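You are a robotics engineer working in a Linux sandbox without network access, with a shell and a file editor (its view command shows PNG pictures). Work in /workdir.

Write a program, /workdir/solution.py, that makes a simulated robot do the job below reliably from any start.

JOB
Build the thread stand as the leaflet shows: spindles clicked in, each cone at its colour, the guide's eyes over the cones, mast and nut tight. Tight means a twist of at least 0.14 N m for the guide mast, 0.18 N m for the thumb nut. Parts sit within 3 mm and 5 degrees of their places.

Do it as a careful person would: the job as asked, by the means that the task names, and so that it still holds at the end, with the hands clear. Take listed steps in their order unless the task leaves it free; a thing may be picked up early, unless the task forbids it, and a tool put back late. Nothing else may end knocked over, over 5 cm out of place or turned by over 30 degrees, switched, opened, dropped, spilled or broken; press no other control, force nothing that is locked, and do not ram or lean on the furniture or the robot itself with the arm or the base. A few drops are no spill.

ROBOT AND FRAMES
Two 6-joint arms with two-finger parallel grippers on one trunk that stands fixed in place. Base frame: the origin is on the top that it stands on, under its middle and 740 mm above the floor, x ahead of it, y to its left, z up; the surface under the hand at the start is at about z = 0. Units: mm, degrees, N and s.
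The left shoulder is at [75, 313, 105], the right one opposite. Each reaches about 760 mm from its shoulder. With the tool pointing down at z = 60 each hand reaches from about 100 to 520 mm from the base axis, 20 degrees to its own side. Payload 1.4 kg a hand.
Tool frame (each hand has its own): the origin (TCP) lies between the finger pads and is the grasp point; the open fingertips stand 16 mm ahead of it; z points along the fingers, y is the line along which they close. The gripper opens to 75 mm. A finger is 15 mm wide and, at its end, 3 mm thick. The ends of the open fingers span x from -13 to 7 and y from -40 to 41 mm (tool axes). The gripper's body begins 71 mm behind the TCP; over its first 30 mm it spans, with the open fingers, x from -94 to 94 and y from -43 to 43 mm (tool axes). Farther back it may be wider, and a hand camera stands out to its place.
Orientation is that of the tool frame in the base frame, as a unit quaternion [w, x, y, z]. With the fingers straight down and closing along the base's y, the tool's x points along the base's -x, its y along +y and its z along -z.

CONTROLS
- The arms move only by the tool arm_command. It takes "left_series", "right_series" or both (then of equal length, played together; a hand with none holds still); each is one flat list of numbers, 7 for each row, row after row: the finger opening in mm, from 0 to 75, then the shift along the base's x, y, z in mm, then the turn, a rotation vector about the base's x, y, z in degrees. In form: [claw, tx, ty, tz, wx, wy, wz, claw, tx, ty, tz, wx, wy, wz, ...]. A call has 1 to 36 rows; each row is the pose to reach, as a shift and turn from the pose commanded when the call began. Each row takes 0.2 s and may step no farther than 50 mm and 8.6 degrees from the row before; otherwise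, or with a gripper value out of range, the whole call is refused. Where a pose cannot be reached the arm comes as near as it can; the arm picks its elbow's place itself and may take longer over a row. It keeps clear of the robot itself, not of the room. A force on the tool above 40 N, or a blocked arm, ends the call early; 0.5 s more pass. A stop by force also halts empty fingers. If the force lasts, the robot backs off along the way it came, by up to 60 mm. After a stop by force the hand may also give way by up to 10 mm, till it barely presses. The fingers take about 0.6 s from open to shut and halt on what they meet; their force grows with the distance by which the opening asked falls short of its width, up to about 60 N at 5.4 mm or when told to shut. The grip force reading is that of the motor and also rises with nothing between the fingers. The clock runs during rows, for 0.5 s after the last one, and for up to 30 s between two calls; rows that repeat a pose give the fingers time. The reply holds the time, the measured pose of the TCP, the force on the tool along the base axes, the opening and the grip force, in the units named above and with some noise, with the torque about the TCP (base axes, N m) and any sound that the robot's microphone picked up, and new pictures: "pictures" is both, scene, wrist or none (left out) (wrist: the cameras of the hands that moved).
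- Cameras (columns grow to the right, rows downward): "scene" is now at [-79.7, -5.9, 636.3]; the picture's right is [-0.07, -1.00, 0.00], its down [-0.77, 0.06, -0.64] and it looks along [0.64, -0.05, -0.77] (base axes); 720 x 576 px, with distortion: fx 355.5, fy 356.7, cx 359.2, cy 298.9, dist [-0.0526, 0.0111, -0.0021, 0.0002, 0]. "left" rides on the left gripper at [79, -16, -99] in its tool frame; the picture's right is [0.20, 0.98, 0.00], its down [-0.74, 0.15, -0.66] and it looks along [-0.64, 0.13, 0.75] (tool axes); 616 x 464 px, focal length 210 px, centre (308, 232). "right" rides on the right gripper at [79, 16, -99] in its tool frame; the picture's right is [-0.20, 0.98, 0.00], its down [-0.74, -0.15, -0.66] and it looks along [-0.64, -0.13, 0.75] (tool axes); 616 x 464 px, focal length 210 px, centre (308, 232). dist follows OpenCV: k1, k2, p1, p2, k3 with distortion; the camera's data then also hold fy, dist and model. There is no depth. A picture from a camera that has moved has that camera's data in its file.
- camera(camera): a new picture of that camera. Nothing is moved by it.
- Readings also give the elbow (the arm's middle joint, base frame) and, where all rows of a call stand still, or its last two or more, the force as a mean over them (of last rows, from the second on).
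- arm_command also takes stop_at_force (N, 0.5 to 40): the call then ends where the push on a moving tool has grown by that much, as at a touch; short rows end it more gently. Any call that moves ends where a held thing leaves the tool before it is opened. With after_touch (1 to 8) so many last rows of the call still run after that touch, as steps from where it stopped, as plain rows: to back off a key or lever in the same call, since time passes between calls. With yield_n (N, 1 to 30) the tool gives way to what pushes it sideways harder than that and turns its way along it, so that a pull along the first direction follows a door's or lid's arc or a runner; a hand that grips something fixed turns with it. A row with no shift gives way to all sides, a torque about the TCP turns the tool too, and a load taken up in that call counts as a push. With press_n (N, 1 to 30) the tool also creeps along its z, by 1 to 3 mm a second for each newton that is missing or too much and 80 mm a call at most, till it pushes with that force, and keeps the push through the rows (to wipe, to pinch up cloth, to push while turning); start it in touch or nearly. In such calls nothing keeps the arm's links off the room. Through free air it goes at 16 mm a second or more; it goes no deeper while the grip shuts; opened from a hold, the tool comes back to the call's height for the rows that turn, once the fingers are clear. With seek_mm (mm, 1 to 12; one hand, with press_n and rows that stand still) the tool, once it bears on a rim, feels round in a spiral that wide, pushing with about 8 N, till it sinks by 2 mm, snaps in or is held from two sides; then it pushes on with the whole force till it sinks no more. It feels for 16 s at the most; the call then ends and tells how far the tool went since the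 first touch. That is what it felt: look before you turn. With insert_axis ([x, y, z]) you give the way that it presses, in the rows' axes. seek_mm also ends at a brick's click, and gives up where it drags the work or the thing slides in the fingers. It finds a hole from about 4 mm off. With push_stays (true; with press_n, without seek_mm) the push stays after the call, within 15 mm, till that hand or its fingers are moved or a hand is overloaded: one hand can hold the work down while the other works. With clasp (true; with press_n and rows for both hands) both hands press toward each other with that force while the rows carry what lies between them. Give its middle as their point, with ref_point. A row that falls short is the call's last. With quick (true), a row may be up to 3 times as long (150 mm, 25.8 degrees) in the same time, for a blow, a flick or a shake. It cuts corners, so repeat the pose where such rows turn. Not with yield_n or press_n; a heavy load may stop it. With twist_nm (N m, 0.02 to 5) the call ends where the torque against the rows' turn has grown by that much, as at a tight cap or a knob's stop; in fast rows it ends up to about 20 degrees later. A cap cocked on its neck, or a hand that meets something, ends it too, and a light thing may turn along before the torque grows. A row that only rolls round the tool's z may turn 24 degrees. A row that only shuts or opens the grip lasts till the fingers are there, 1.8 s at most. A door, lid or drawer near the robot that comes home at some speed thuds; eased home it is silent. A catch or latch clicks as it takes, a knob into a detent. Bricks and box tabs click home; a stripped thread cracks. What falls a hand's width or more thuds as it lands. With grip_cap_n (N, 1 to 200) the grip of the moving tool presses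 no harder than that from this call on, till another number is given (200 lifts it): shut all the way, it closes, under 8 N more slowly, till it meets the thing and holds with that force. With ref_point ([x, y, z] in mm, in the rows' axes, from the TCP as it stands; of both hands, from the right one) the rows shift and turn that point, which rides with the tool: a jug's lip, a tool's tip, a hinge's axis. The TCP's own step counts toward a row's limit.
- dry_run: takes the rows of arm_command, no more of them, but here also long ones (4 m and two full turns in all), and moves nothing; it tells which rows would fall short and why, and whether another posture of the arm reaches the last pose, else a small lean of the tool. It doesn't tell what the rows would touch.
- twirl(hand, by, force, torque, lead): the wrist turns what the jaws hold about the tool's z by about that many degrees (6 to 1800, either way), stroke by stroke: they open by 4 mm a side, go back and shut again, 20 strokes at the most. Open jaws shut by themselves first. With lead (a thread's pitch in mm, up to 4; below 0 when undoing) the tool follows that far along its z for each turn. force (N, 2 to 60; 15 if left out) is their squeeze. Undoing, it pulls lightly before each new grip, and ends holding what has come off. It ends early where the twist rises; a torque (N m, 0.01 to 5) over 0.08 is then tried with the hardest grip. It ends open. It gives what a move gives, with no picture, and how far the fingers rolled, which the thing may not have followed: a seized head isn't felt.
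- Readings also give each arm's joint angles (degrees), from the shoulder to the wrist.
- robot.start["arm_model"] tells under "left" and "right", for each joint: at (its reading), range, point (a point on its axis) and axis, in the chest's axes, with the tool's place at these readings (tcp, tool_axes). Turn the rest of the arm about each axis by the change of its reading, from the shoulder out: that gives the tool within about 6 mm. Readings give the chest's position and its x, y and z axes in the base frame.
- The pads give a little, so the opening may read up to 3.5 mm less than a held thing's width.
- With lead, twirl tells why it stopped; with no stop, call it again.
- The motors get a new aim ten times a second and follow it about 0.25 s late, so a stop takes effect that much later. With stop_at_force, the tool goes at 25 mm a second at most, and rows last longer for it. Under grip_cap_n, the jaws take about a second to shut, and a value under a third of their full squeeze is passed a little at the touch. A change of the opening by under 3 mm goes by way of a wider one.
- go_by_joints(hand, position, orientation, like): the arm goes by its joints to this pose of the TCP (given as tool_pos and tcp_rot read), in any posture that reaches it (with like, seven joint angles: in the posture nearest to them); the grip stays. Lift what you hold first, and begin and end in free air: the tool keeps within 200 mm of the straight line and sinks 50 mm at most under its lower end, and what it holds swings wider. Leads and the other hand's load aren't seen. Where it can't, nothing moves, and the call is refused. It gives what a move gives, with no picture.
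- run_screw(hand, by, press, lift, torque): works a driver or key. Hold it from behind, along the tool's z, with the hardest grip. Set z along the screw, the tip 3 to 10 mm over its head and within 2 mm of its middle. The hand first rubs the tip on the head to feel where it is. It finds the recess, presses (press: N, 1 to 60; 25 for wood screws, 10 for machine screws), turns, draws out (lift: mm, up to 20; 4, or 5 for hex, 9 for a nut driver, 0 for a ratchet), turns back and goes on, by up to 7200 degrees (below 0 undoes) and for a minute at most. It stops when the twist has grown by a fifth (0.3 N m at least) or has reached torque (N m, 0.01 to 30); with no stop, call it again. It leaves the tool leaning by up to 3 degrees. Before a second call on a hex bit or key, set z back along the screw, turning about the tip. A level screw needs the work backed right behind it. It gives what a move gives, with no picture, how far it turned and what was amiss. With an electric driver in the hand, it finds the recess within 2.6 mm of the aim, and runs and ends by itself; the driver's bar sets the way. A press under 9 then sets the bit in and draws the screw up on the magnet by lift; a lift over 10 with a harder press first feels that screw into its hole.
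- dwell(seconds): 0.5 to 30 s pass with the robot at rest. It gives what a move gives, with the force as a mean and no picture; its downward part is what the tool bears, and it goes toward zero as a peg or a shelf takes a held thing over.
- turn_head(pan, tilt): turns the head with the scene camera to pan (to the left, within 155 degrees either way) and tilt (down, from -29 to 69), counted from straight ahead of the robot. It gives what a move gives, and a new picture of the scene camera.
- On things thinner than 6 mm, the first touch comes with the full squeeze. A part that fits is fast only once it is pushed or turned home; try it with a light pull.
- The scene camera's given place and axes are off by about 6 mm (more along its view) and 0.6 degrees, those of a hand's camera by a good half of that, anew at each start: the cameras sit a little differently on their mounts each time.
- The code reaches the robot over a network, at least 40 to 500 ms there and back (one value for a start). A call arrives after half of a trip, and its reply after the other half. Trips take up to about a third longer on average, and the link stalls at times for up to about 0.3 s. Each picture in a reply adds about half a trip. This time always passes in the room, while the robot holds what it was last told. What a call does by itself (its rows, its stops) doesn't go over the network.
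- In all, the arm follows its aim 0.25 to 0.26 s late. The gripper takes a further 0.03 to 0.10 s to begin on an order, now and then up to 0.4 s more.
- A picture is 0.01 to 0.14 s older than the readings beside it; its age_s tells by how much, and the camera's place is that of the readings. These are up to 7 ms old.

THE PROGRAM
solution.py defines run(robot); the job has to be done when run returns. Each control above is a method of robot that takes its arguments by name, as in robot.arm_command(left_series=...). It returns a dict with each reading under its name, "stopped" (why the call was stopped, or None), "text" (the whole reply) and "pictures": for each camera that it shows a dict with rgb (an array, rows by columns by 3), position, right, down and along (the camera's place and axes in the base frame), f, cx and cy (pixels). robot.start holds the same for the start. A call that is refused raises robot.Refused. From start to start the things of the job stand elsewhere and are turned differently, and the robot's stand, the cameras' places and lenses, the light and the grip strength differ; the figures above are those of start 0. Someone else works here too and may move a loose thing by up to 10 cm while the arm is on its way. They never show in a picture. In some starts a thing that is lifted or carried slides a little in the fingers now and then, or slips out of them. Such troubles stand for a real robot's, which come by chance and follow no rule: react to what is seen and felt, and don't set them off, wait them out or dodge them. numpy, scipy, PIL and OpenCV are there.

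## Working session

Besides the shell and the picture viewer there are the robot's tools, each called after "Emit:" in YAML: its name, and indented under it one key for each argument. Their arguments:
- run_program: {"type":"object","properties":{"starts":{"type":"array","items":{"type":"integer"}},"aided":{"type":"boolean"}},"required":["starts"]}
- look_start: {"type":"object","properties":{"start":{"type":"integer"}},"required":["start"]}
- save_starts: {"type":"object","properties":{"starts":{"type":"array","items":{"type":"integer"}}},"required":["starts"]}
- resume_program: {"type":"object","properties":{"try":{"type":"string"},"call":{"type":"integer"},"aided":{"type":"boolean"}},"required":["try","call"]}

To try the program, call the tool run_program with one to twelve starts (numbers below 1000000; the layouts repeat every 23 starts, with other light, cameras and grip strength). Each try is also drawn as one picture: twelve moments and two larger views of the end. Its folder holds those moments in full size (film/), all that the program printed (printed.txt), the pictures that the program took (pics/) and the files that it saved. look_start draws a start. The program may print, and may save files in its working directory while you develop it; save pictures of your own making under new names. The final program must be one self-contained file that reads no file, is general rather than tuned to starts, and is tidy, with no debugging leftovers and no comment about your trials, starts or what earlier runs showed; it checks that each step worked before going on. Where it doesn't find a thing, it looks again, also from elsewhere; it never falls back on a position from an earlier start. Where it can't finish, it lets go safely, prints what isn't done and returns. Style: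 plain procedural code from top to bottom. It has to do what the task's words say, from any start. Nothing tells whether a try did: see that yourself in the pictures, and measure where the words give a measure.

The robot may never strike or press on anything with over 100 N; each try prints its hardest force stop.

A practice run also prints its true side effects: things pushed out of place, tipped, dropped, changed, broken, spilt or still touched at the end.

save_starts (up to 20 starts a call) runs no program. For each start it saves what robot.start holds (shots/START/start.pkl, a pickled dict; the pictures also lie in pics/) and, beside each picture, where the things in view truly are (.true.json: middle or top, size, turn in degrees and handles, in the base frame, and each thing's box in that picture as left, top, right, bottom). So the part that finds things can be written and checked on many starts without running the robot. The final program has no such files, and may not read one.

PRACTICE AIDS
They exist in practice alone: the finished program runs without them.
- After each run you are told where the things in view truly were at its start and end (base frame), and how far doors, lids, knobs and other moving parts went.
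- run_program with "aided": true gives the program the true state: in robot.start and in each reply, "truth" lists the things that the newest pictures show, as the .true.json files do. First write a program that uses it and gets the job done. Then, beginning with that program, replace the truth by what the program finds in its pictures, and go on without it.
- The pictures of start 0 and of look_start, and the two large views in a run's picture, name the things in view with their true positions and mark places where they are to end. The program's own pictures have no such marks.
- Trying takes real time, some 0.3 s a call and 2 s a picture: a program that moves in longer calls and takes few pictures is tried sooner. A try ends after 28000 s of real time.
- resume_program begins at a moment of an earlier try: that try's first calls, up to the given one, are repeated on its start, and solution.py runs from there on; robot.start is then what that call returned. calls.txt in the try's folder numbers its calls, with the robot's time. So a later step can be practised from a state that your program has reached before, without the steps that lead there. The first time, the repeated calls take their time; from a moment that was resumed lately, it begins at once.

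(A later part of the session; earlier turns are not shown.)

```bash
cd /workdir; cat src/p3_vision.py
```

```text
# ------------------------------------------------------------------ pictures

TINTS = ("steel", "grey", "dark", "light", "brass") + COLOURS
WOOD = {}
RACK_HOLES = []
POSTS = np.array([[0, 0, 0, *UP, 90, 52, 40], [0, 0, 60, -0.28, 0, 0.96, 300, 24, 24]]
                 + [[*SHOULDER[hand][:2], 0, *UP, 135, 46, 46] for hand in SIDE]
                 + [[SHOULDER[hand][0], SHOULDER[hand][1] + aside, 0, *UP, 4, 50, 50] for hand in SIDE for aside in (-70, 70)])
SAMPLES = np.random.default_rng(0).standard_normal((1500, 6))
NEAR_FINGER = np.array([(6, 0, 16), (6, 3, 16), (-4, 0, 16), (6, 26, -60), (6, 2, -60), (-48, 0, -22),
                        (-70, 0, -60), (-14, 38, -66)], float)
PALM_CORNERS = np.array([(x, y * half, z) for y in (-1, 1) for x, half, z in (
    (2, 46, -72), (2, 46, -90), (-14, 46, -58), (-94, 46, -54), (-40, 56, -90), (-14, 40, -150))], float)


def project(view, local):
    """Pixels of points given in the camera's frame."""
    depth = np.maximum(local[..., 2], 5)
    x, y = local[..., 0] / depth, local[..., 1] / depth
    if view["dist"].any():
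        k1, k2, p1, p2 = view["dist"][:4]
        r2 = np.minimum(x * x + y * y, 4)
        scale = 1 + r2 * (k1 + k2 * r2) + 2 * p1 * y + 2 * p2 * x
        x, y = x * scale + p2 * r2, y * scale + p1 * r2
    lens = view["lens"]
    return np.stack([x * lens[0, 0] + lens[0, 2], y * lens[1, 1] + lens[1, 2]], -1)


def pixels_of(view, points):
    eye, axes = camera_pose(view)
    return project(view, (points - eye) @ axes)


def points_at_height(view, pixels, height):
    """Where the pixels' rays come down to a height; far away for rays that do not."""
    eye, axes = camera_pose(view)
    flat = cv2.undistortPoints(np.array(pixels, float).reshape(-1, 1, 2), view["lens"], view["dist"])[:, 0]
    rays = np.c_[flat, np.ones(len(flat))] @ axes.T
    return eye + rays * (abs(eye[2] - height) / np.maximum(-rays[:, 2:], 1e-3))


def on_table(points):
    return (points[:, 0] > 20) & (points[:, 0] < 700) & (points[:, 1] > -720) & (points[:, 1] < 900)


def robot_mask(view):
    """The pixels that the robot itself fills, and the picture's rim."""
    mask = np.ones(view["rgb"].shape[:2], np.uint8)
    mask[4:-4, 4:-4] = 0
    eye, axes = camera_pose(view)
    for hand, arm in ARMS.items():
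        if hand == view["camera"]:
            seat = camera_seat(hand)
            finger = NEAR_FINGER + [0, arm["gap"] / 2, 0]
            for corners in (finger, finger * [1, -1, 1], PALM_CORNERS):
                hull = cv2.convexHull(project(view, (corners - seat[0]) @ seat[1]).round().astype(np.int32))
                cv2.fillConvexPoly(mask, hull, 1)
                cv2.polylines(mask, [hull], True, 1, 4)
        else:
            balls = np.vstack(arm_balls(hand, arm["joints"], arm["gap"]))
            local = (balls[:, :3] - eye) @ axes
            for pixel, depth, radius in zip(project(view, local), local[:, 2], balls[:, 3]):
                if depth > 60:
                    cv2.circle(mask, pixel.astype(int), int(view["lens"][0, 0] * radius / depth + 2), 1, -1)
    return mask > 0


def tint_maps(light, red, warm):
    """How much each pixel looks like each of TINTS, from its brightness and hue relative to the wood."""
    def near(centre_red, centre_warm, inner, outer):
        return ramp(np.hypot(red - centre_red, warm - centre_warm), outer, inner)
    grey = near(-0.16, -0.3, 0.12, 0.29)
    dark = np.maximum(grey, ramp(light, -0.8, -1.3) * near(-0.1, -0.2, 0.3, 0.45)) * ramp(light, 0.05, -0.55)
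    return np.stack([0 * grey, grey, dark, grey * ramp(light, -0.7, 0), near(0.17, 0.6, 0.28, 0.52),
                     near(1.1, -0.2, 0.45, 0.9), near(-0.65, -0.9, 0.33, 0.62), near(-0.85, 0.2, 0.32, 0.62),
                     near(-0.02, 0.75, 0.28, 0.58)])


def edge_maps(tones):
    """The strength, from 0 to 1, of an edge across each of eight directions."""
    tones = tones * np.float32([1, 1.3, 1.3])
    across, down = (cv2.Sobel(tones, cv2.CV_32F, dx, 1 - dx, scale=1 / 8) for dx in (1, 0))
    xx, xy, yy = (across * across).sum(-1), (across * down).sum(-1), (down * down).sum(-1)
    maps = []
    for angle in np.arange(8) * np.pi / 8:
        c, s = float(np.cos(angle)), float(np.sin(angle))
        strength = c * c * xx + 2 * c * s * xy + s * s * yy
        maps.append(strength / (strength + 0.05 ** 2 + 4 * (xx + yy - strength)))
    return np.stack(maps)


def make_view(camera, picture):
    """A picture with its camera's data and the maps that the fits work on."""
    axes = Rotation.from_matrix(np.transpose([picture["right"], picture["down"], picture["along"]])).as_matrix()
    view = dict(camera=camera, given=(np.array(picture["position"], float), axes),
                dist=np.array(picture.get("dist", np.zeros(5)), float),
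                rgb=cv2.GaussianBlur(np.float32(picture["rgb"]), (0, 0), 0.6),
                lens=np.array([[picture["f"], 0, picture["cx"] - 0.5],
                               [0, picture.get("fy", picture["f"]), picture["cy"] - 0.5], [0, 0, 1]]))
    if camera in SIDE:
        view["joints"] = inverse(camera, chain(view["given"], invert(MOUNT[camera])))
        note_joints(camera, view["joints"])
    view["hidden"] = robot_mask(view)
    logs = np.log(view["rgb"] + 12)
    tones = np.dstack([logs.mean(-1), logs[..., 0] - logs[..., 1], logs[..., 1] - logs[..., 2]])
    rows, columns = np.array(np.nonzero(~view["hidden"][::6, ::6])) * 6
    table = tones[rows, columns][on_table(points_at_height(view, np.c_[columns, rows], 0))]
    table = table[(abs(table[:, 1] - 0.2) < 0.15) & (abs(table[:, 2] - 0.38) < 0.17)]
    if len(table) > 300:
        WOOD[camera] = np.median(table, 0)
    view["tones"] = tones - WOOD.get(camera, np.float32([4.9, 0.17, 0.32]))
    view["tints"] = tint_maps(*cv2.split(view["tones"]))
    view["edges"] = edge_maps(tones)
    return view


# ------------------------------------------------------------------ outlines

def ring(radius, spacing):
    angles = np.linspace(0, 2 * np.pi, max(int(2 * np.pi * radius / spacing), 10), endpoint=False)
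    return np.c_[np.cos(angles), np.sin(angles), 0 * angles]


def marks(points, along, outward, tint):
    """Outline samples: rows of (point, direction of the edge, outward direction, tint inside)."""
    rows = np.empty((len(points), 10))
    rows[:, :3], rows[:, 3:6], rows[:, 6:9], rows[:, 9] = points, along, outward, TINTS.index(tint)
    return rows


def moved_marks(pose, rows):
    return np.c_[rows[:, :3] @ pose[1].T + pose[0], rows[:, 3:6] @ pose[1].T, rows[:, 6:9] @ pose[1].T, rows[:, 9]]


def body_outline(body, eye, spacing):
    """The rims and flanks of a turned body that stand out for an eye given in the body's frame."""
    profile, tint = body["profile"], body["colour"]
    steps = np.diff(profile, axis=0)
    normals = steps[:, ::-1] * [1, -1] / norm(steps, axis=1)[:, None]
    found = []
    for index in range(1, len(profile) - 1):
        (radius, height), before, after = profile[index], normals[index - 1], normals[index]
        if before[0] * after[1] - before[1] * after[0] > 0:
            radial = ring(radius, spacing)
            sight = np.c_[radial @ eye - radius, np.full(len(radial), eye[2] - height)]
            faces = (sight @ before > 0).astype(int) + (sight @ after > 0)
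            for spokes, inside in ((radial[faces == 1], tint), (radial[(faces == 2) & (index in body["creases"])], "steel")):
                outward = spokes * (before + after)[0] + UP * (before + after)[1]
                found.append(marks(spokes * radius + height * UP, spokes @ rot_z(np.pi / 2), outward, inside))
    for (radius, height), step, normal in zip(profile, steps, normals):
        if step[1] > 2:
            cosine = (radius - normal[1] * (eye[2] - height) / normal[0]) / max(norm(eye[:2]), 1e-6)
            count = int(norm(step) / spacing) + 1
            flank = [radius, height] + step * (np.arange(count)[:, None] + 0.5) / count
            for sign in (-1, 1) if abs(cosine) < 1 else ():
                spoke = rot_z(np.arctan2(eye[1], eye[0]) + sign * np.arccos(cosine))[:, 0]
                plane = np.array([spoke, UP])
                found.append(marks(flank @ plane, step @ plane / norm(step), normal @ plane, tint))
    return np.vstack(found)


def plate_outline(eye, spacing):
    """The plate's colour dots, its holes and its far edges."""
    found = []
    for corner, colour in zip(CORNERS, PARTS["plate"]["colours"]):
        for offset, radius, tint in ((DOT_OFFSET, 10.3, colour), (HOLE_OFFSET, 4.9, "dark")):
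            spokes = ring(radius, 0.7 * spacing)
            found.append(marks(offset * corner + radius * spokes, spokes @ rot_z(np.pi / 2), spokes, tint))
    for quarter in range(4):
        outward, along, _ = rot_z(quarter * np.pi / 2).T
        if eye @ outward < PLATE_HALF:
            found.append(marks(PLATE_HALF * outward + np.arange(-90, 90, 2.5 * spacing)[:, None] * along,
                               along, outward, "light"))
    return found


def blocked(eye, points, frusta, margin):
    """Whether the line from each point to the eye passes through one of the frusta, grown by a margin."""
    if not len(frusta):
        return np.zeros(len(points), bool)
    rays, starts = eye - points, points[:, None] - frusta[:, :3]
    axis, length, foot, top = frusta[:, 3:6], frusta[:, 6], frusta[:, 7], frusta[:, 8]
    level, climb = (starts * axis).sum(-1), rays @ axis.T + 1e-9
    ends = (-margin - level) / climb, (length + margin - level) / climb
    first, last = np.maximum(np.minimum(*ends), 0), np.minimum(np.maximum(*ends), 1)
    radius, growth = foot + margin + (top - foot) / length * level, (top - foot) / length * climb
    a = (rays ** 2).sum(-1)[:, None] - climb ** 2 - growth ** 2
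    b = (starts * rays[:, None]).sum(-1) - level * climb - radius * growth
    c = (starts ** 2).sum(-1) - level ** 2 - radius ** 2
    least = np.min([t * (a * t + 2 * b) + c for t in (first, last, np.clip(-b / (a + 1e-9), first, last))], 0)
    return ((least < 0) & (first < last)).any(1)


def whole_outline(view, kind, pose, pitch):
    """A part's outline, sampled every few pixels: points, their outward directions in the picture, and tints."""
    eye, axes = camera_pose(view)
    local_eye = (eye - pose[0]) @ pose[1]
    spacing = pitch * norm(local_eye - HEIGHT[kind] / 2 * UP) / view["lens"][0, 0]
    if kind == "plate":
        rows = plate_outline(local_eye, spacing)
    else:
        rows = [moved_marks(body["pose"], body_outline(body, (local_eye - body["pose"][0]) @ body["pose"][1], spacing))
                for body in SHAPES[kind] if body["colour"] != "wire"]
    rows = np.vstack(rows)
    rows = moved_marks(pose, rows[~blocked(local_eye, rows[:, :3], FRUSTA[kind], -0.3)])
    local = (rows[:, :3] - eye) @ axes
    pixels = project(view, local)
    normals = (project(view, local + 0.1 * rows[:, 3:6] @ axes) - pixels)[:, ::-1] * [1, -1]
    normals *= np.sign(((project(view, local + 0.1 * rows[:, 6:9] @ axes) - pixels) * normals).sum(1))[:, None]
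    normals /= norm(normals, axis=1)[:, None] + 1e-12
    return rows[:, :3], normals, rows[:, 9].astype(int)


def outline(view, kind, pose, others, pitch=2.5):
    """That much of an outline as nothing hides, and what share of the whole it is."""
    eye, axes = camera_pose(view)
    points, normals, tints = whole_outline(view, kind, pose, pitch)
    local = (points - eye) @ axes
    shown = ~lookup(view["hidden"][None], 0, project(view, local)) & (local[:, 2] > 25)
    shown[shown] = ~blocked(eye, points[shown], others, 1.0)
    return points[shown], normals[shown], tints[shown], shown.sum() / max(len(shown), 1)


def lookup(maps, layers, pixels):
    columns = np.clip(pixels[..., 0] + 0.5, 0, maps.shape[2] - 1).astype(int)
    rows = np.clip(pixels[..., 1] + 0.5, 0, maps.shape[1] - 1).astype(int)
    return maps[layers, rows, columns]


def match(view, pixels, normals, tints, reach=1.5):
    """How well each outline sample lies on an edge that has the part's colour on its inner side."""
    directions = np.round(np.arctan2(normals[:, 1], normals[:, 0]) * 8 / np.pi).astype(int) % 8
    edge = lookup(view["edges"], directions, pixels)
    inside = lookup(view["tints"], tints, pixels - reach * normals)
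    outside = lookup(view["tints"], tints, pixels + reach * normals)
    return np.where(tints == 0, edge, 0.5 * edge * (0.3 + 0.7 * inside) + 0.5 * (inside - 0.8 * outside))


def standing_frusta(*without):
    """All that is known to stand about or be held, as frusta."""
    found = [frusta_at(part["kind"], part_pose(name)) for name, part in PARTS.items() if name not in without]
    return np.vstack(found + [POSTS] + [[[*place[:2], 0, *UP, RACK_TOP, 16, 16]] for place in RACK_HOLES])


# ------------------------------------------------------------------ fitting a part to a picture

def pixel_rates(view, points, centre):
    """The points' pixels, and how these move with a shift of the part and a turn about its centre."""
    pixels = pixels_of(view, points)
    moves = [np.tile(unit, (len(points), 1)) for unit in np.eye(3)] + [np.cross(unit, points - centre) for unit in np.eye(3)]
    return pixels, (pixels_of(view, points + 1e-4 * np.array(moves)) - pixels) / 1e-4


def nudged(pose, change):
    return pose[0] + change[:3], turn(change[3:]) @ pose[1]


def edge_offsets(view, pixels, normals, width):
    """How far along its normal each sample lies from the likeliest edge, and how clear that edge is."""
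    steps = np.arange(-5, 5.1, 0.5)
    lines = pixels[:, None] + normals[:, None] * steps[:, None]
    aside = normals[:, None, ::-1] * [0.8, -0.8]
    shades = sum(cv2.remap(view["rgb"], np.float32(lines + k * aside), None, cv2.INTER_CUBIC) for k in (-1, 0, 1)) / 3
    slope = norm(shades[:, 2:] - shades[:, :-2], axis=2) / (norm(shades, axis=2).mean(1)[:, None] + 25)
    before, middle, after = slope[:, :-2], slope[:, 1:-1], slope[:, 2:]
    merit = np.sqrt(middle) * (middle >= before) * (middle > after) * np.exp(-0.5 * (steps[2:-2] / width) ** 2)
    best = np.arange(len(pixels)), merit.argmax(1)
    bend = np.minimum(before[best] - 2 * middle[best] + after[best], -1e-9)
    offsets = steps[2:-2][best[1]] + np.clip(0.25 * (before[best] - after[best]) / bend, -0.25, 0.25)
    return offsets, ramp(middle[best], 0.02, 0.09) * (merit[best] > 0)


def rough_fits(view, kind, pose, others, root):
    """A few poses, in units of the prior's spread, at which the outline matches best."""
    points, normals, tints, _ = outline(view, kind, pose, others, 4)
    if len(points) < 6:
        return []
    pixels, rates = pixel_rates(view, points, pose[0])
    rates = np.float32(root.T @ rates.reshape(6, -1))
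    span = np.sqrt((rates ** 2).sum() / len(points))
    seeds, scale = np.zeros((1, 6)), 1.3
    while span * scale > 0.8:
        count = len(SAMPLES) if span > 3 else 300
        trials = np.vstack([seeds, seeds[np.arange(count) % len(seeds)] + scale * SAMPLES[:count]])
        moves = (np.float32(trials) @ rates).reshape(len(trials), -1, 2)
        scores = match(view, np.float32(pixels) + moves, np.float32(normals), tints).mean(1) - 0.004 * (trials ** 2).sum(1)
        seeds = []
        while len(seeds) < 6 and scores.max() > -1:
            best = scores.argmax()
            seeds.append(trials[best])
            scores[((moves - moves[best]) ** 2).sum(2).mean(1) < 1.5 ** 2] = -1
        seeds, scale = np.array(seeds), scale / 2.5
    return list(seeds[:3])


def fine_fit(view, kind, pose, others, root, guess):
    """Slides the outline onto the picture's edges, from a guess in units of the prior's spread."""
    for width in (2.0, 1.5, 1.2):
        trial = nudged(pose, root @ guess)
        points, normals, tints, share = outline(view, kind, trial, others)
        if len(points) < 10:
            return None
        pixels, rates = pixel_rates(view, points, trial[0])
        offsets, clear = edge_offsets(view, pixels, normals, width)
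        design = np.c_[(rates * normals).sum(2).T @ root, np.full(len(points), 0.15)]
        wanted = offsets + design[:, :6] @ guess
        misses = offsets
        for _ in range(4):
            weights = clear / (1 + (misses / (0.4 * width)) ** 2) ** 2 / (0.45 ** 2 + 0.05 ** 2 * len(points))
            information = design.T @ (design * weights[:, None])
            pull = design.T @ (weights * wanted)
            solution = np.linalg.solve(information + np.eye(7), pull)
            misses = wanted - design @ solution
        guess = solution[:6]
    swell = information[:6, 6] / (information[6, 6] + 1)
    return dict(guess=guess, share=share, count=len(points), pose=nudged(pose, root @ guess),
                information=information[:6, :6] - np.outer(swell, information[6, :6]), pull=pull[:6] - swell * pull[6],
                snug=float(np.mean(np.minimum(2 * clear, 1) / (1 + (misses / 0.8) ** 4))),
                score=float(match(view, pixels, normals, tints).mean()))


def evidence(fit, cov):
    """The log likelihood of a fit under a prior of this covariance."""
    spread = np.eye(6) + cov @ fit["information"]
    return (fit["pull"] @ np.linalg.solve(spread, cov @ fit["pull"]) - np.linalg.slogdet(spread)[1]) / 2


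def measure(view, name, least=0.45, loose=np.zeros(6)):
    """Fits a part to a picture and takes the fit in. True: seen, False: not there, None: not in view.

    With loose, the part may have slid by about that much; the fit itself tells whether it has.
    """
    part, pose, camera = PARTS[name], part_pose(name), camera_pose(view)
    others = standing_frusta(name)
    points, _, _, share = outline(view, part["kind"], pose, others)
    if len(points) < 12 or share < 0.15:
        return None
    rows = sensitivity(lambda: chain(camera, chain(invert(camera_pose(view)), part_pose(name))),
                       [name, view["camera"], part["holder"]])
    blur = np.diag(pose_spread(0.05 + 0.12 * norm(pose[0] - camera[0]) / view["lens"][0, 0], 0.2, 0.08, 0.08) ** 2)
    firm, slide = rows @ BELIEF["cov"] @ rows.T + blur, rows[:, BELIEF["slots"][name]] * loose
    root = np.linalg.cholesky(firm + slide @ slide.T)
    whiten = np.linalg.inv(root)
    guesses = rough_fits(view, part["kind"], pose, others, root) + [np.zeros(6)] * bool(loose.any())
    fits = list(filter(None, (fine_fit(view, part["kind"], pose, others, root, guess) for guess in guesses)))
    if not fits:
        return None
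    for fit in fits:
        fit["slid"] = evidence(fit, np.eye(6)) > evidence(fit, whiten @ firm @ whiten.T) + 6
    fit = max(fits, key=lambda fit: fit["snug"] + fit["score"] - 0.008 * fit["guess"] @ fit["guess"] - 0.03 * fit["slid"])
    view.setdefault("fits", {})[name] = f"{fit['snug']:.2f}/{fit['score']:.2f}/{share:.1f}/{norm(fit['guess']):.1f}" + " SLID" * bool(fit["slid"])  # dbg
    if fit["snug"] < least or fit["score"] < 0.7 * least or norm(fit["guess"]) > 6:
        if share < 0.5:
            return None
        part["misses"] += 1
        return False
    part["misses"] = 0
    if fit["slid"]:
        doubt(name, loose)
    soften = np.linalg.inv(np.eye(6) + fit["information"] @ whiten @ blur @ whiten.T)
    fuse(whiten @ rows, soften @ fit["information"], soften @ fit["pull"])
    return True
```

```bash
cd /workdir; cat src/p4_search.py src/p5_motion.py
```

```text
# ------------------------------------------------------------------ finding things on the table

BOXES = {}
TABLE_GRID = np.mgrid[30:690:3, -710:890:3, 0:1].reshape(3, -1).T.astype(float)
FINE_GRID = np.mgrid[-2:3, -2:3, 0:1].reshape(3, -1).T
KEY_SPOT = {"pad": (10, "dark"), "adapter": (17, "dark"), "guide": (12, "dark"), "nut": (18, "brass"),
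            "mast": (165, "grey"), "spindle": (100, "grey"), **{colour: (50, colour) for colour in COLOURS}}
LEAST_SCORE = {"pad": 0.5, "adapter": 0.45, "guide": 0.45, "nut": 0.52, "mast": 0.48, "spindle": 0.39,
               **{colour: 0.4 for colour in COLOURS}}
PART_KINDS = {**{colour: colour for colour in COLOURS}, "guide": "guide",
              **{f"{kind} {k}": kind for kind in ("pad", "adapter") for k in range(4)}, "nut": "nut", "mast": "mast",
              **{f"spindle {k}": "spindle" for k in range(4)}}


def find_plate(view):
    """Finds the square of four colour dots, and so the plate and which colour belongs where."""
    dots = []
    for colour in COLOURS:
        _, _, stats, centres = cv2.connectedComponentsWithStats(np.uint8(view["tints"][TINTS.index(colour)] > 0.5))
        places = points_at_height(view, centres, PLATE_TOP)
        dots.append(places[(stats[:, 4] > 12) & (stats[:, 4] < 220) & on_table(places)])
    best = None
    for choice in np.ndindex(*map(len, dots)):
        places = np.array([dot[index] for dot, index in zip(dots, choice)])
        spokes = (places - places.mean(0)) @ [1, 1j, 0]
        axes = rot_z(np.angle(-np.sum(spokes ** 4)) / 4)
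        misses = norm((places - places.mean(0)) @ axes - DOT_OFFSET * CORNERS[:, None], axis=2)
        if best is None or misses.min(1).max() < best[0]:
            best = misses.min(1).max(), (places.mean(0), axes), [COLOURS[index] for index in misses.argmin(1)]
    if best is None or best[0] > 9:
        return False
    set_part("plate", "plate", best[1], pose_spread(12, 0.7, 0.05, 2))
    PARTS["plate"]["colours"] = best[2]
    return bool(measure(view, "plate"))


def find_leaflet(view):
    """Notes the leaflet's foot line behind the plate, so that the hands keep off it."""
    centre = part_pose("plate")[0]
    grid = np.mgrid[125:500:4, -150:151:10, 0:1].T[0] + [*centre[:2], 0]
    paper = lookup(view["tints"], TINTS.index("grey"), pixels_of(view, grid))
    runs = np.lib.stride_tricks.sliding_window_view(paper, 8, axis=1).min(2) > 0.4
    feet = grid[np.arange(len(grid)), runs.argmax(1)][runs.any(1)]
    if len(feet) > 15:
        slope = np.median((feet[8:, 0] - feet[:-8, 0]) / (feet[8:, 1] - feet[:-8, 1]))
        foot = np.array([np.median(feet[:, 0] - slope * (feet[:, 1] - centre[1])), centre[1], 0])
        axes = rot_z(-np.arctan(slope)) @ rot_y(12 * DEG)
        BOXES["leaflet"] = (foot + axes @ [20, 0, 150], axes), np.array([22.0, 250.0, 160.0])


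def unexplained(view, *without):
    """The pixels that neither the robot nor a known part fills."""
    mask = cv2.dilate(np.uint8(view["hidden"]), np.ones((9, 9), np.uint8))
    eye, axes = camera_pose(view)
    spokes = ring(1, 0.4)
    for row in standing_frusta(*without):
        rim = spokes[:, :2] @ np.linalg.svd(row[None, 3:6])[2][1:]
        local = (row[:3] + np.vstack([rim * row[7], rim * row[8] + row[3:6] * row[6]]) - eye) @ axes
        if local[:, 2].min() > 20:
            hull = cv2.convexHull(project(view, local).round().astype(np.int32))
            cv2.fillConvexPoly(mask, hull, 1)
            cv2.polylines(mask, [hull], True, 1, 3)
    return mask == 0


def scores_at(view, kind, places, axes, free):
    """How well the part's outline matches at each of many places; hidden stretches count a little against it."""
    scores = np.zeros(len(places))
    cells = np.floor(places[:, :2] / (70 if view["camera"] == "scene" else 25)) @ [1000, 1]
    for cell in np.unique(cells):
        group = np.nonzero(cells == cell)[0]
        middle = places[group].mean(0)
        points, normals, tints = whole_outline(view, kind, (middle, axes), 2.5)
        if kind == "spindle" and axes[2, 2] > 0.9:
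            above = points[:, 2] > RACK_TOP + 10
            points, normals, tints = points[above], normals[above], tints[above]
        pixels = pixels_of(view, points + (places[group] - middle)[:, None])
        shown = lookup(free[None], 0, pixels)
        scores[group] = (match(view, pixels, normals, tints) * shown).sum(1) / (0.75 * shown.sum(1) + 0.25 * len(points) + 1)
    return scores


def vacant(places, *without):
    """Which places on the table are not taken by the plate, the leaflet, the robot or a known part."""
    free = abs((places - part_pose("plate")[0]) @ part_pose("plate")[1])[:, :2].max(1) > PLATE_HALF
    if "leaflet" in BOXES:
        (middle, axes), half = BOXES["leaflet"]
        local = (places - middle) @ axes
        free &= (local[:, 0] < -half[0] - 5) | (abs(local[:, 1]) > half[1] + local[:, 0])
    for row in standing_frusta(*without):
        if row[2] < 12 and row[5] > 0.9:
            free &= (places[:, 0] - row[0]) ** 2 + (places[:, 1] - row[1]) ** 2 > (row[7] + 10) ** 2
    return free


def likely_places(view, kind, places, axes, free):
    """Those places at which the part's most telling spot would show the right colour."""
    height, tint = KEY_SPOT[kind]
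    shade = cv2.dilate(view["tints"][TINTS.index(tint)] * free, np.ones((5, 5), np.uint8))
    return places[lookup(shade[None], 0, pixels_of(view, places + height * axes[:, 2])) > 0.35]


def find_upright(view, kind, free, places):
    """The best score and pose of such a part standing at one of these places."""
    places = likely_places(view, kind, places, np.eye(3), free)
    best = 0.0, None
    for yaw in np.arange(0, 90, 3) * DEG if kind == "guide" else [0.0]:
        scores = scores_at(view, kind, places, rot_z(yaw), free)
        if len(scores) and scores.max() > best[0] - 0.1:
            close = (places[np.argsort(-scores)[:8], None] + FINE_GRID).reshape(-1, 3)
            scores = scores_at(view, kind, close, rot_z(yaw), free)
            if scores.max() > best[0]:
                best = scores.max(), (close[scores.argmax()], rot_z(yaw))
    return best


def find_rack(view, free, places):
    """The best score and the places of four spindles in a row."""
    places = likely_places(view, "spindle", places[places[:, 0] > 200] + RACK_FLOOR * UP, np.eye(3), free)
    scores = scores_at(view, "spindle", places, np.eye(3), free)
    chart = np.zeros((1, 600, 300), np.float32)
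    cells = (places[:, :2] + [0, 800]) / 3
    chart[0, cells[:, 1].round().astype(int), cells[:, 0].round().astype(int)] = scores
    chart[0] = 0.8 * cv2.dilate(chart[0], np.ones((3, 3), np.uint8)) + 0.2 * chart[0]
    places, best = places[np.argsort(-scores)[:300]], (0.0, None)
    for angle in np.arange(50, 131, 1.5) * DEG if len(places) else ():
        for first in range(-3, 1):
            rows = places[:, None] + RACK_PITCH * np.arange(first, first + 4)[:, None] * rot_z(angle)[:, 0]
            found = np.sort(lookup(chart, 0, (rows[..., :2] + [0, 800]) / 3), 1) @ [0.3, 0.3, 0.2, 0.2]
            if found.max() > best[0]:
                best = found.max(), rows[found.argmax()]
    return best


def note_rack(row):
    RACK_HOLES[:] = row
    along = row[-1] - row[0]
    middle = np.array([*row.mean(0)[:2], RACK_TOP / 2])
    BOXES["rack"] = (middle, rot_z(np.arctan2(along[1], along[0]))), np.array([2 * RACK_PITCH + 3, 21, RACK_TOP / 2])


def missing():
    """The parts that were never found, or were not where they should be at the last look."""
    return [name for name in PART_KINDS if name not in PARTS or (PARTS[name]["misses"] and not PARTS[name]["holder"])]


def find_missing(view, names):
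    """Looks through a picture for these parts."""
    for name in names:
        kind = PART_KINDS[name]
        if kind == "spindle" and RACK_HOLES:
            continue
        places = TABLE_GRID[vacant(TABLE_GRID, *missing())]
        free = unexplained(view, *(PARTS if kind in ("mast", "spindle") else missing()))
        if kind == "spindle":
            score, row = find_rack(view, free, places) if name == "spindle 0" else (0, None)
            dbg("rack", score, row[0] if row is not None else None)
            if score > LEAST_SCORE[kind]:
                note_rack(row)
                for k, place in enumerate(row):
                    set_part(f"spindle {k}", kind, (place, np.eye(3)), pose_spread(8, 0.2, 1.5, 0.1))
                    measure(view, f"spindle {k}", 0.35)
        else:
            score, pose = find_upright(view, kind, free, places)
            dbg("find", name, view["camera"], score, pose[0] if pose else None)
            if score > LEAST_SCORE[kind]:
                set_part(name, kind, pose, pose_spread(12, 0.1, 0.1, 3 if kind == "guide" else 0.1))
                measure(view, name, 0.4)


# ------------------------------------------------------------------ room to move

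WALL = (np.array([850.0, 0, 400]), np.eye(3)), np.array([100.0, 1500, 500])


def skin_of(kind):
    """Points on a part's surface, as balls without size."""
    points = []
    for row in FRUSTA[kind]:
        across = np.linalg.svd(row[None, 3:6])[2][1:]
        for share in np.linspace(0, 1, int(row[6] / 30) + 2):
            radius = row[7] + share * (row[8] - row[7])
            points.append(row[:3] + share * row[6] * row[3:6] + radius * ring(radius, 14)[::1 + 2 * (radius < 9), :2] @ across)
    return np.pad(np.vstack(points), ((0, 0), (0, 1)))


SKIN = {kind: skin_of(kind) for kind in SHAPES}


def held_by(hand):
    return next((name for name, part in PARTS.items() if part["holder"] == hand), None)


def surroundings(*without):
    """What an arm has to keep clear of: frusta and boxes."""
    boxes = [WALL, *BOXES.values()]
    if "plate" in PARTS:
        boxes.append((raised(part_pose("plate"), -PLATE_TOP / 2), np.array([PLATE_HALF, PLATE_HALF, PLATE_TOP / 2])))
    return standing_frusta(*without), boxes


def gaps_to(balls, world):
    """The least gap between the balls and each frustum, each box and, last, the table."""
    (frusta, boxes), centres = world, balls[:, :3]
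    feet, axis, length = frusta[:, :3], frusta[:, 3:6], frusta[:, 6]
    level = centres @ axis.T - (feet * axis).sum(1)
    radial = np.sqrt(abs((centres ** 2).sum(1)[:, None] - 2 * centres @ feet.T + (feet ** 2).sum(1) - level ** 2))
    out = radial - frusta[:, 7] - (frusta[:, 8] - frusta[:, 7]) * np.clip(level / length, 0, 1)
    over = np.maximum(-level, level - length)
    gaps = [np.where((out > 0) & (over > 0), np.sqrt(out ** 2 + over ** 2), np.maximum(out, over))]
    for (middle, axes), half in boxes:
        beyond = abs((centres - middle) @ axes) - half
        gaps.append(norm(np.maximum(beyond, 0), axis=1) + np.minimum(beyond.max(1), 0))
    return (np.column_stack(gaps + [centres[:, 2]]) - balls[:, 3:]).min(0)


def room_for(hand):
    """A function that tells the least gap around this arm and its load, for any joint angles."""
    held, other = held_by(hand), ARMS[OTHER[hand]]
    frusta, boxes = surroundings(held)
    balls = np.vstack(arm_balls(OTHER[hand], other["joints"], other["gap"]))
    balls = np.vstack([balls[balls[:, 3] > 15], balls[balls[:, 3] <= 15][::8] + [0, 0, 0, 14]])
    drums = np.c_[balls[:, :3] - balls[:, 3:] * UP, np.tile(UP, (len(balls), 1)), balls[:, 3:] * [2, 1, 1]]
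    world = np.vstack([frusta, drums]), boxes
    load = placed(own_pose(held), SKIN[PARTS[held]["kind"]]) if held else np.zeros((0, 4))
    return lambda joints: gaps_to(np.vstack(arm_balls(hand, joints, ARMS[hand]["gap"])[1:]
                                            + [placed(pose_at(hand, joints), load)]), world).min()


# ------------------------------------------------------------------ moving the arms

ROBOT = {}
STIFFNESS = np.array([80.0, 80, 80, 40, 10, 10])
FRICTION = np.array([0.4, 0.5, 0.45, 0.5, 0.75, 0.7]) * DEG
LOAD_FRICTION = np.array([0, 0.07, 0.07, 0.35, 0.3, 0]) * DEG
PARKED = {hand: np.array([135 * side, 30, 45, 80, 0, 0]) * DEG for hand, side in SIDE.items()}
JOINT_SETS = np.array(list(np.ndindex(*[2] * 6))[1:], bool)


class Trouble(Exception):
    """A step did not go as it should."""


def act(control, **arguments):
    reply = getattr(ROBOT["robot"], control)(**arguments)
    note_reply(reply)
    return reply


def start_arms(robot):
    ROBOT["robot"] = robot
    note_reply(robot.start)
    for arm in ARMS.values():
        arm.update(command=arm["joints"], grip=75.0, ease=np.zeros(6), friction=np.ones(6))


def stride(hand, first, second):
    """The step between two sets of joint angles, in full rows."""
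    (a, a_axes), (b, b_axes) = forward(hand, first), forward(hand, second)
    angle = np.arccos(min((np.sum(a_axes * b_axes) - 1) / 2, 1))
    return max(norm(b - a) / 48, angle / (8.3 * DEG), abs(second - first).max() / (12 * DEG))


def play(hand, commands, **options):
    """Sends joint commands as rows of tool poses."""
    arm = ARMS[hand]
    rows = [arm["command"]]
    for command in commands:
        length = stride(hand, rows[-1], command)
        rows += list(np.linspace(rows[-1], command, 2 if length < 1 else int(1.5 * length) + 2)[1:])
    for first in range(1, len(rows), 36):
        start, series = forward(hand, rows[first - 1]), []
        for arm["command"] in rows[first:first + 36]:
            place, axes = forward(hand, arm["command"])
            series += [arm["grip"], *(place - start[0]), *(turn_vector(axes @ start[1].T) / DEG)]
        reply = act("arm_command", **{hand + "_series": [float(number) for number in series]}, **options)
        if reply["stopped"]:
            arm["command"] = arm["joints"]
            take_stand(hand)
            if "twist_nm" in options and "torque" in reply["stopped"]:
                break
            raise Trouble(f"the {hand} arm was stopped: {reply['stopped']}")
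    return reply


def take_stand(hand):
    """Sets the commanded pose outright, as rows only ever add to it."""
    place, axes = forward(hand, ARMS[hand]["command"])
    try:
        act("go_by_joints", hand=hand, position=place.tolist(),
            orientation=np.roll(Rotation.from_matrix(axes).as_quat(), 1).tolist())
    except ROBOT["robot"].Refused:
        pass


def set_grip(hand, opening, force=200):
    ARMS[hand]["grip"] = opening
    play(hand, [ARMS[hand]["command"]], grip_cap_n=force)


def leads(hand, joints, changes):
    """How far the commands must run ahead of joints that move by these changes, to overcome their friction."""
    arm = ARMS[hand]
    friction = arm["friction"] * (FRICTION + LOAD_FRICTION * abs(weight_torques(joints)))
    return arm["ease"] + friction * np.clip(changes / (0.003 * DEG), -1, 1)


def led(hand, path):
    """The commands that take the joints along a path."""
    changes = np.diff([ARMS[hand]["joints"], *path], axis=0)
    return [joints + leads(hand, joints, change) for joints, change in zip(path, changes)]


def follow(hand, path, learn=True):
    """Leads the joints along a path, a point a row, and leaves them at ease. In free air it learns their friction."""
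    arm, commands = ARMS[hand], led(hand, path)
    rest = path[-1] + arm["ease"]
    play(hand, commands + [commands[-1]] * 2 + [rest])
    if learn:
        way = np.sign(commands[-1] - rest) * (abs(commands[-1] - rest) > 0.2 * DEG)
        short = np.clip(path[-1] - arm["joints"], -DEG, DEG) * abs(way)
        arm["ease"] = np.clip(arm["ease"] + 0.45 * short, -2 * DEG, 2 * DEG)
        arm["friction"] = np.clip(arm["friction"] + 0.12 * way * short / DEG, 0.5, 2)


def paced(hand, points, speed):
    """Points along a path, one for each row, at a share of the full speed and with gentle ends."""
    along = np.cumsum([0] + [stride(hand, a, b) + 1e-6 for a, b in zip(points, points[1:])])
    count, steps = 0, np.zeros(1)
    while steps.sum() < along[-1]:
        count += 1
        steps = np.minimum(np.minimum(0.3 * np.arange(1, count + 1), 0.07 * np.arange(count, 0, -1) ** 1.7), 0.93 * speed)
    stops = np.cumsum(steps) / steps.sum() * along[-1]
    return np.transpose([np.interp(stops, along, column) for column in np.transpose(points)])


def straight(hand, goal, speed=0.5):
    """The path that takes the tool straight to a pose."""
    place, axes = tool_pose(hand)
    shift, spin = goal[0] - place, turn_vector(goal[1] @ axes.T)
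    points = [joints_for(hand, (place + share * shift, turn(share * spin) @ axes)) for share in np.linspace(0, 1, 9)]
    return paced(hand, np.clip(points, JOINT_LOW, JOINT_HIGH), speed)


def lifted(hand, joints, height):
    """The arm raised by a height, with the tool swung outward as far as the wrist needs for that."""
    place, axes = raised(forward(hand, joints), height)
    for swing in np.arange(0, 90, 2) * DEG:
        found = inverse(hand, (place, turn(-swing * rot_z(joints[0])[:, 1]) @ axes))
        if found[3] <= max(JOINT_HIGH[3] - 2 * DEG, joints[3] + 1e-6) and found[2] >= min(32 * DEG, joints[2] - 1e-6):
            break
    return np.clip(found, JOINT_LOW, JOINT_HIGH)


def travel(hand, goal):
    """Goes up, across and down to these joint angles, no higher than the things on the way ask for."""
    room, ends, best = room_for(hand), (ARMS[hand]["joints"], goal), (-np.inf, None)
    least = [min(room(end), 14) - 4 for end in ends]
    for level in range(0, 481, 40):
        rises = [max(level - forward(hand, end)[0][2], 0) for end in ends]
        legs = [[lifted(hand, end, height) for height in np.linspace(0, rise, int(rise / 25) + 2)]
                for end, rise in zip(ends, rises)]
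        across = np.linspace(legs[0][-1], legs[1][-1], int(2 * stride(hand, legs[0][-1], legs[1][-1])) + 3)
        spare = min([min(map(room, across)) - 28] + [2 * (min(map(room, leg)) - low) for leg, low in zip(legs, least)])
        if spare > best[0] + 1:
            best = spare, legs[0] + list(across) + legs[1][::-1]
        if spare > 0:
            break
    if best[0] < -22:
        raise Trouble(f"there is no clear way for the {hand} arm")
    ARMS[hand]["ease"] *= 0.5
    follow(hand, paced(hand, best[1], 1.0), learn=False)
    take_stand(hand)


def park(hand):
    if abs(ARMS[hand]["joints"] - PARKED[hand]).max() > 5 * DEG:
        travel(hand, PARKED[hand])


def park_high(hand):
    """Parks an arm by a way that passes over anything that may stand on the table."""
    joints, folded = ARMS[hand]["joints"], np.array([-12, 78, 72, 0, 0]) * DEG
    corners = [lifted(hand, joints, height) for height in range(0, 181, 30)]
    corners += [np.r_[joints[0], folded], np.r_[0.8 * PARKED[hand][0], folded], PARKED[hand]]
    follow(hand, paced(hand, np.vstack([np.linspace(a, b, 6) for a, b in zip(corners, corners[1:])]), 1.0), learn=False)
    take_stand(hand)


def jacobian(hand, joints, point):
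    """How a point that rides with the tool shifts, and how the tool turns, with each joint."""
    back = invert(pose_at(hand, joints))
    moves = [chain(pose_at(hand, joints + 1e-5 * unit), back) for unit in np.eye(6)]
    return np.transpose([np.r_[place + axes @ point - point, axes[2, 1], axes[0, 2], axes[1, 0]]
                         for place, axes in moves]) / 1e-5


def nudge(hand, point, miss, allowed):
    """Takes out a small miss (shift, turn) at a point with as few joints as will do, since each one that moves adds scatter."""
    rates, miss = allowed @ jacobian(hand, ARMS[hand]["joints"], point), allowed @ miss
    options = []
    for chosen in JOINT_SETS:
        change = np.zeros(6)
        change[chosen] = np.linalg.solve(rates[:, chosen].T @ rates[:, chosen] + np.eye(chosen.sum()) / (3 * DEG) ** 2,
                                         rates[:, chosen].T @ miss)
        options.append((norm(miss - rates @ change) ** 2 + norm(0.08 * DEG * rates[:, chosen]) ** 2, change))
    change = min(options, key=lambda option: option[0])[1]
    slack = np.clip(ARMS[hand]["slack"] + change / (0.1 * DEG), -1, 1) - ARMS[hand]["slack"]
    follow(hand, (ARMS[hand]["joints"] + change - 0.7 * value(hand)[12:18] * slack)[None])


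def pushing(hand, joints, point, force, torque=(0, 0, 0)):
    """What to add to the joint commands so that the tool exerts a force (N) and a torque (N m) at a point."""
    return jacobian(hand, joints, point).T @ np.r_[np.divide(force, 1000), torque] / STIFFNESS


def relax(hand):
    play(hand, [ARMS[hand]["joints"] + ARMS[hand]["ease"]])
```

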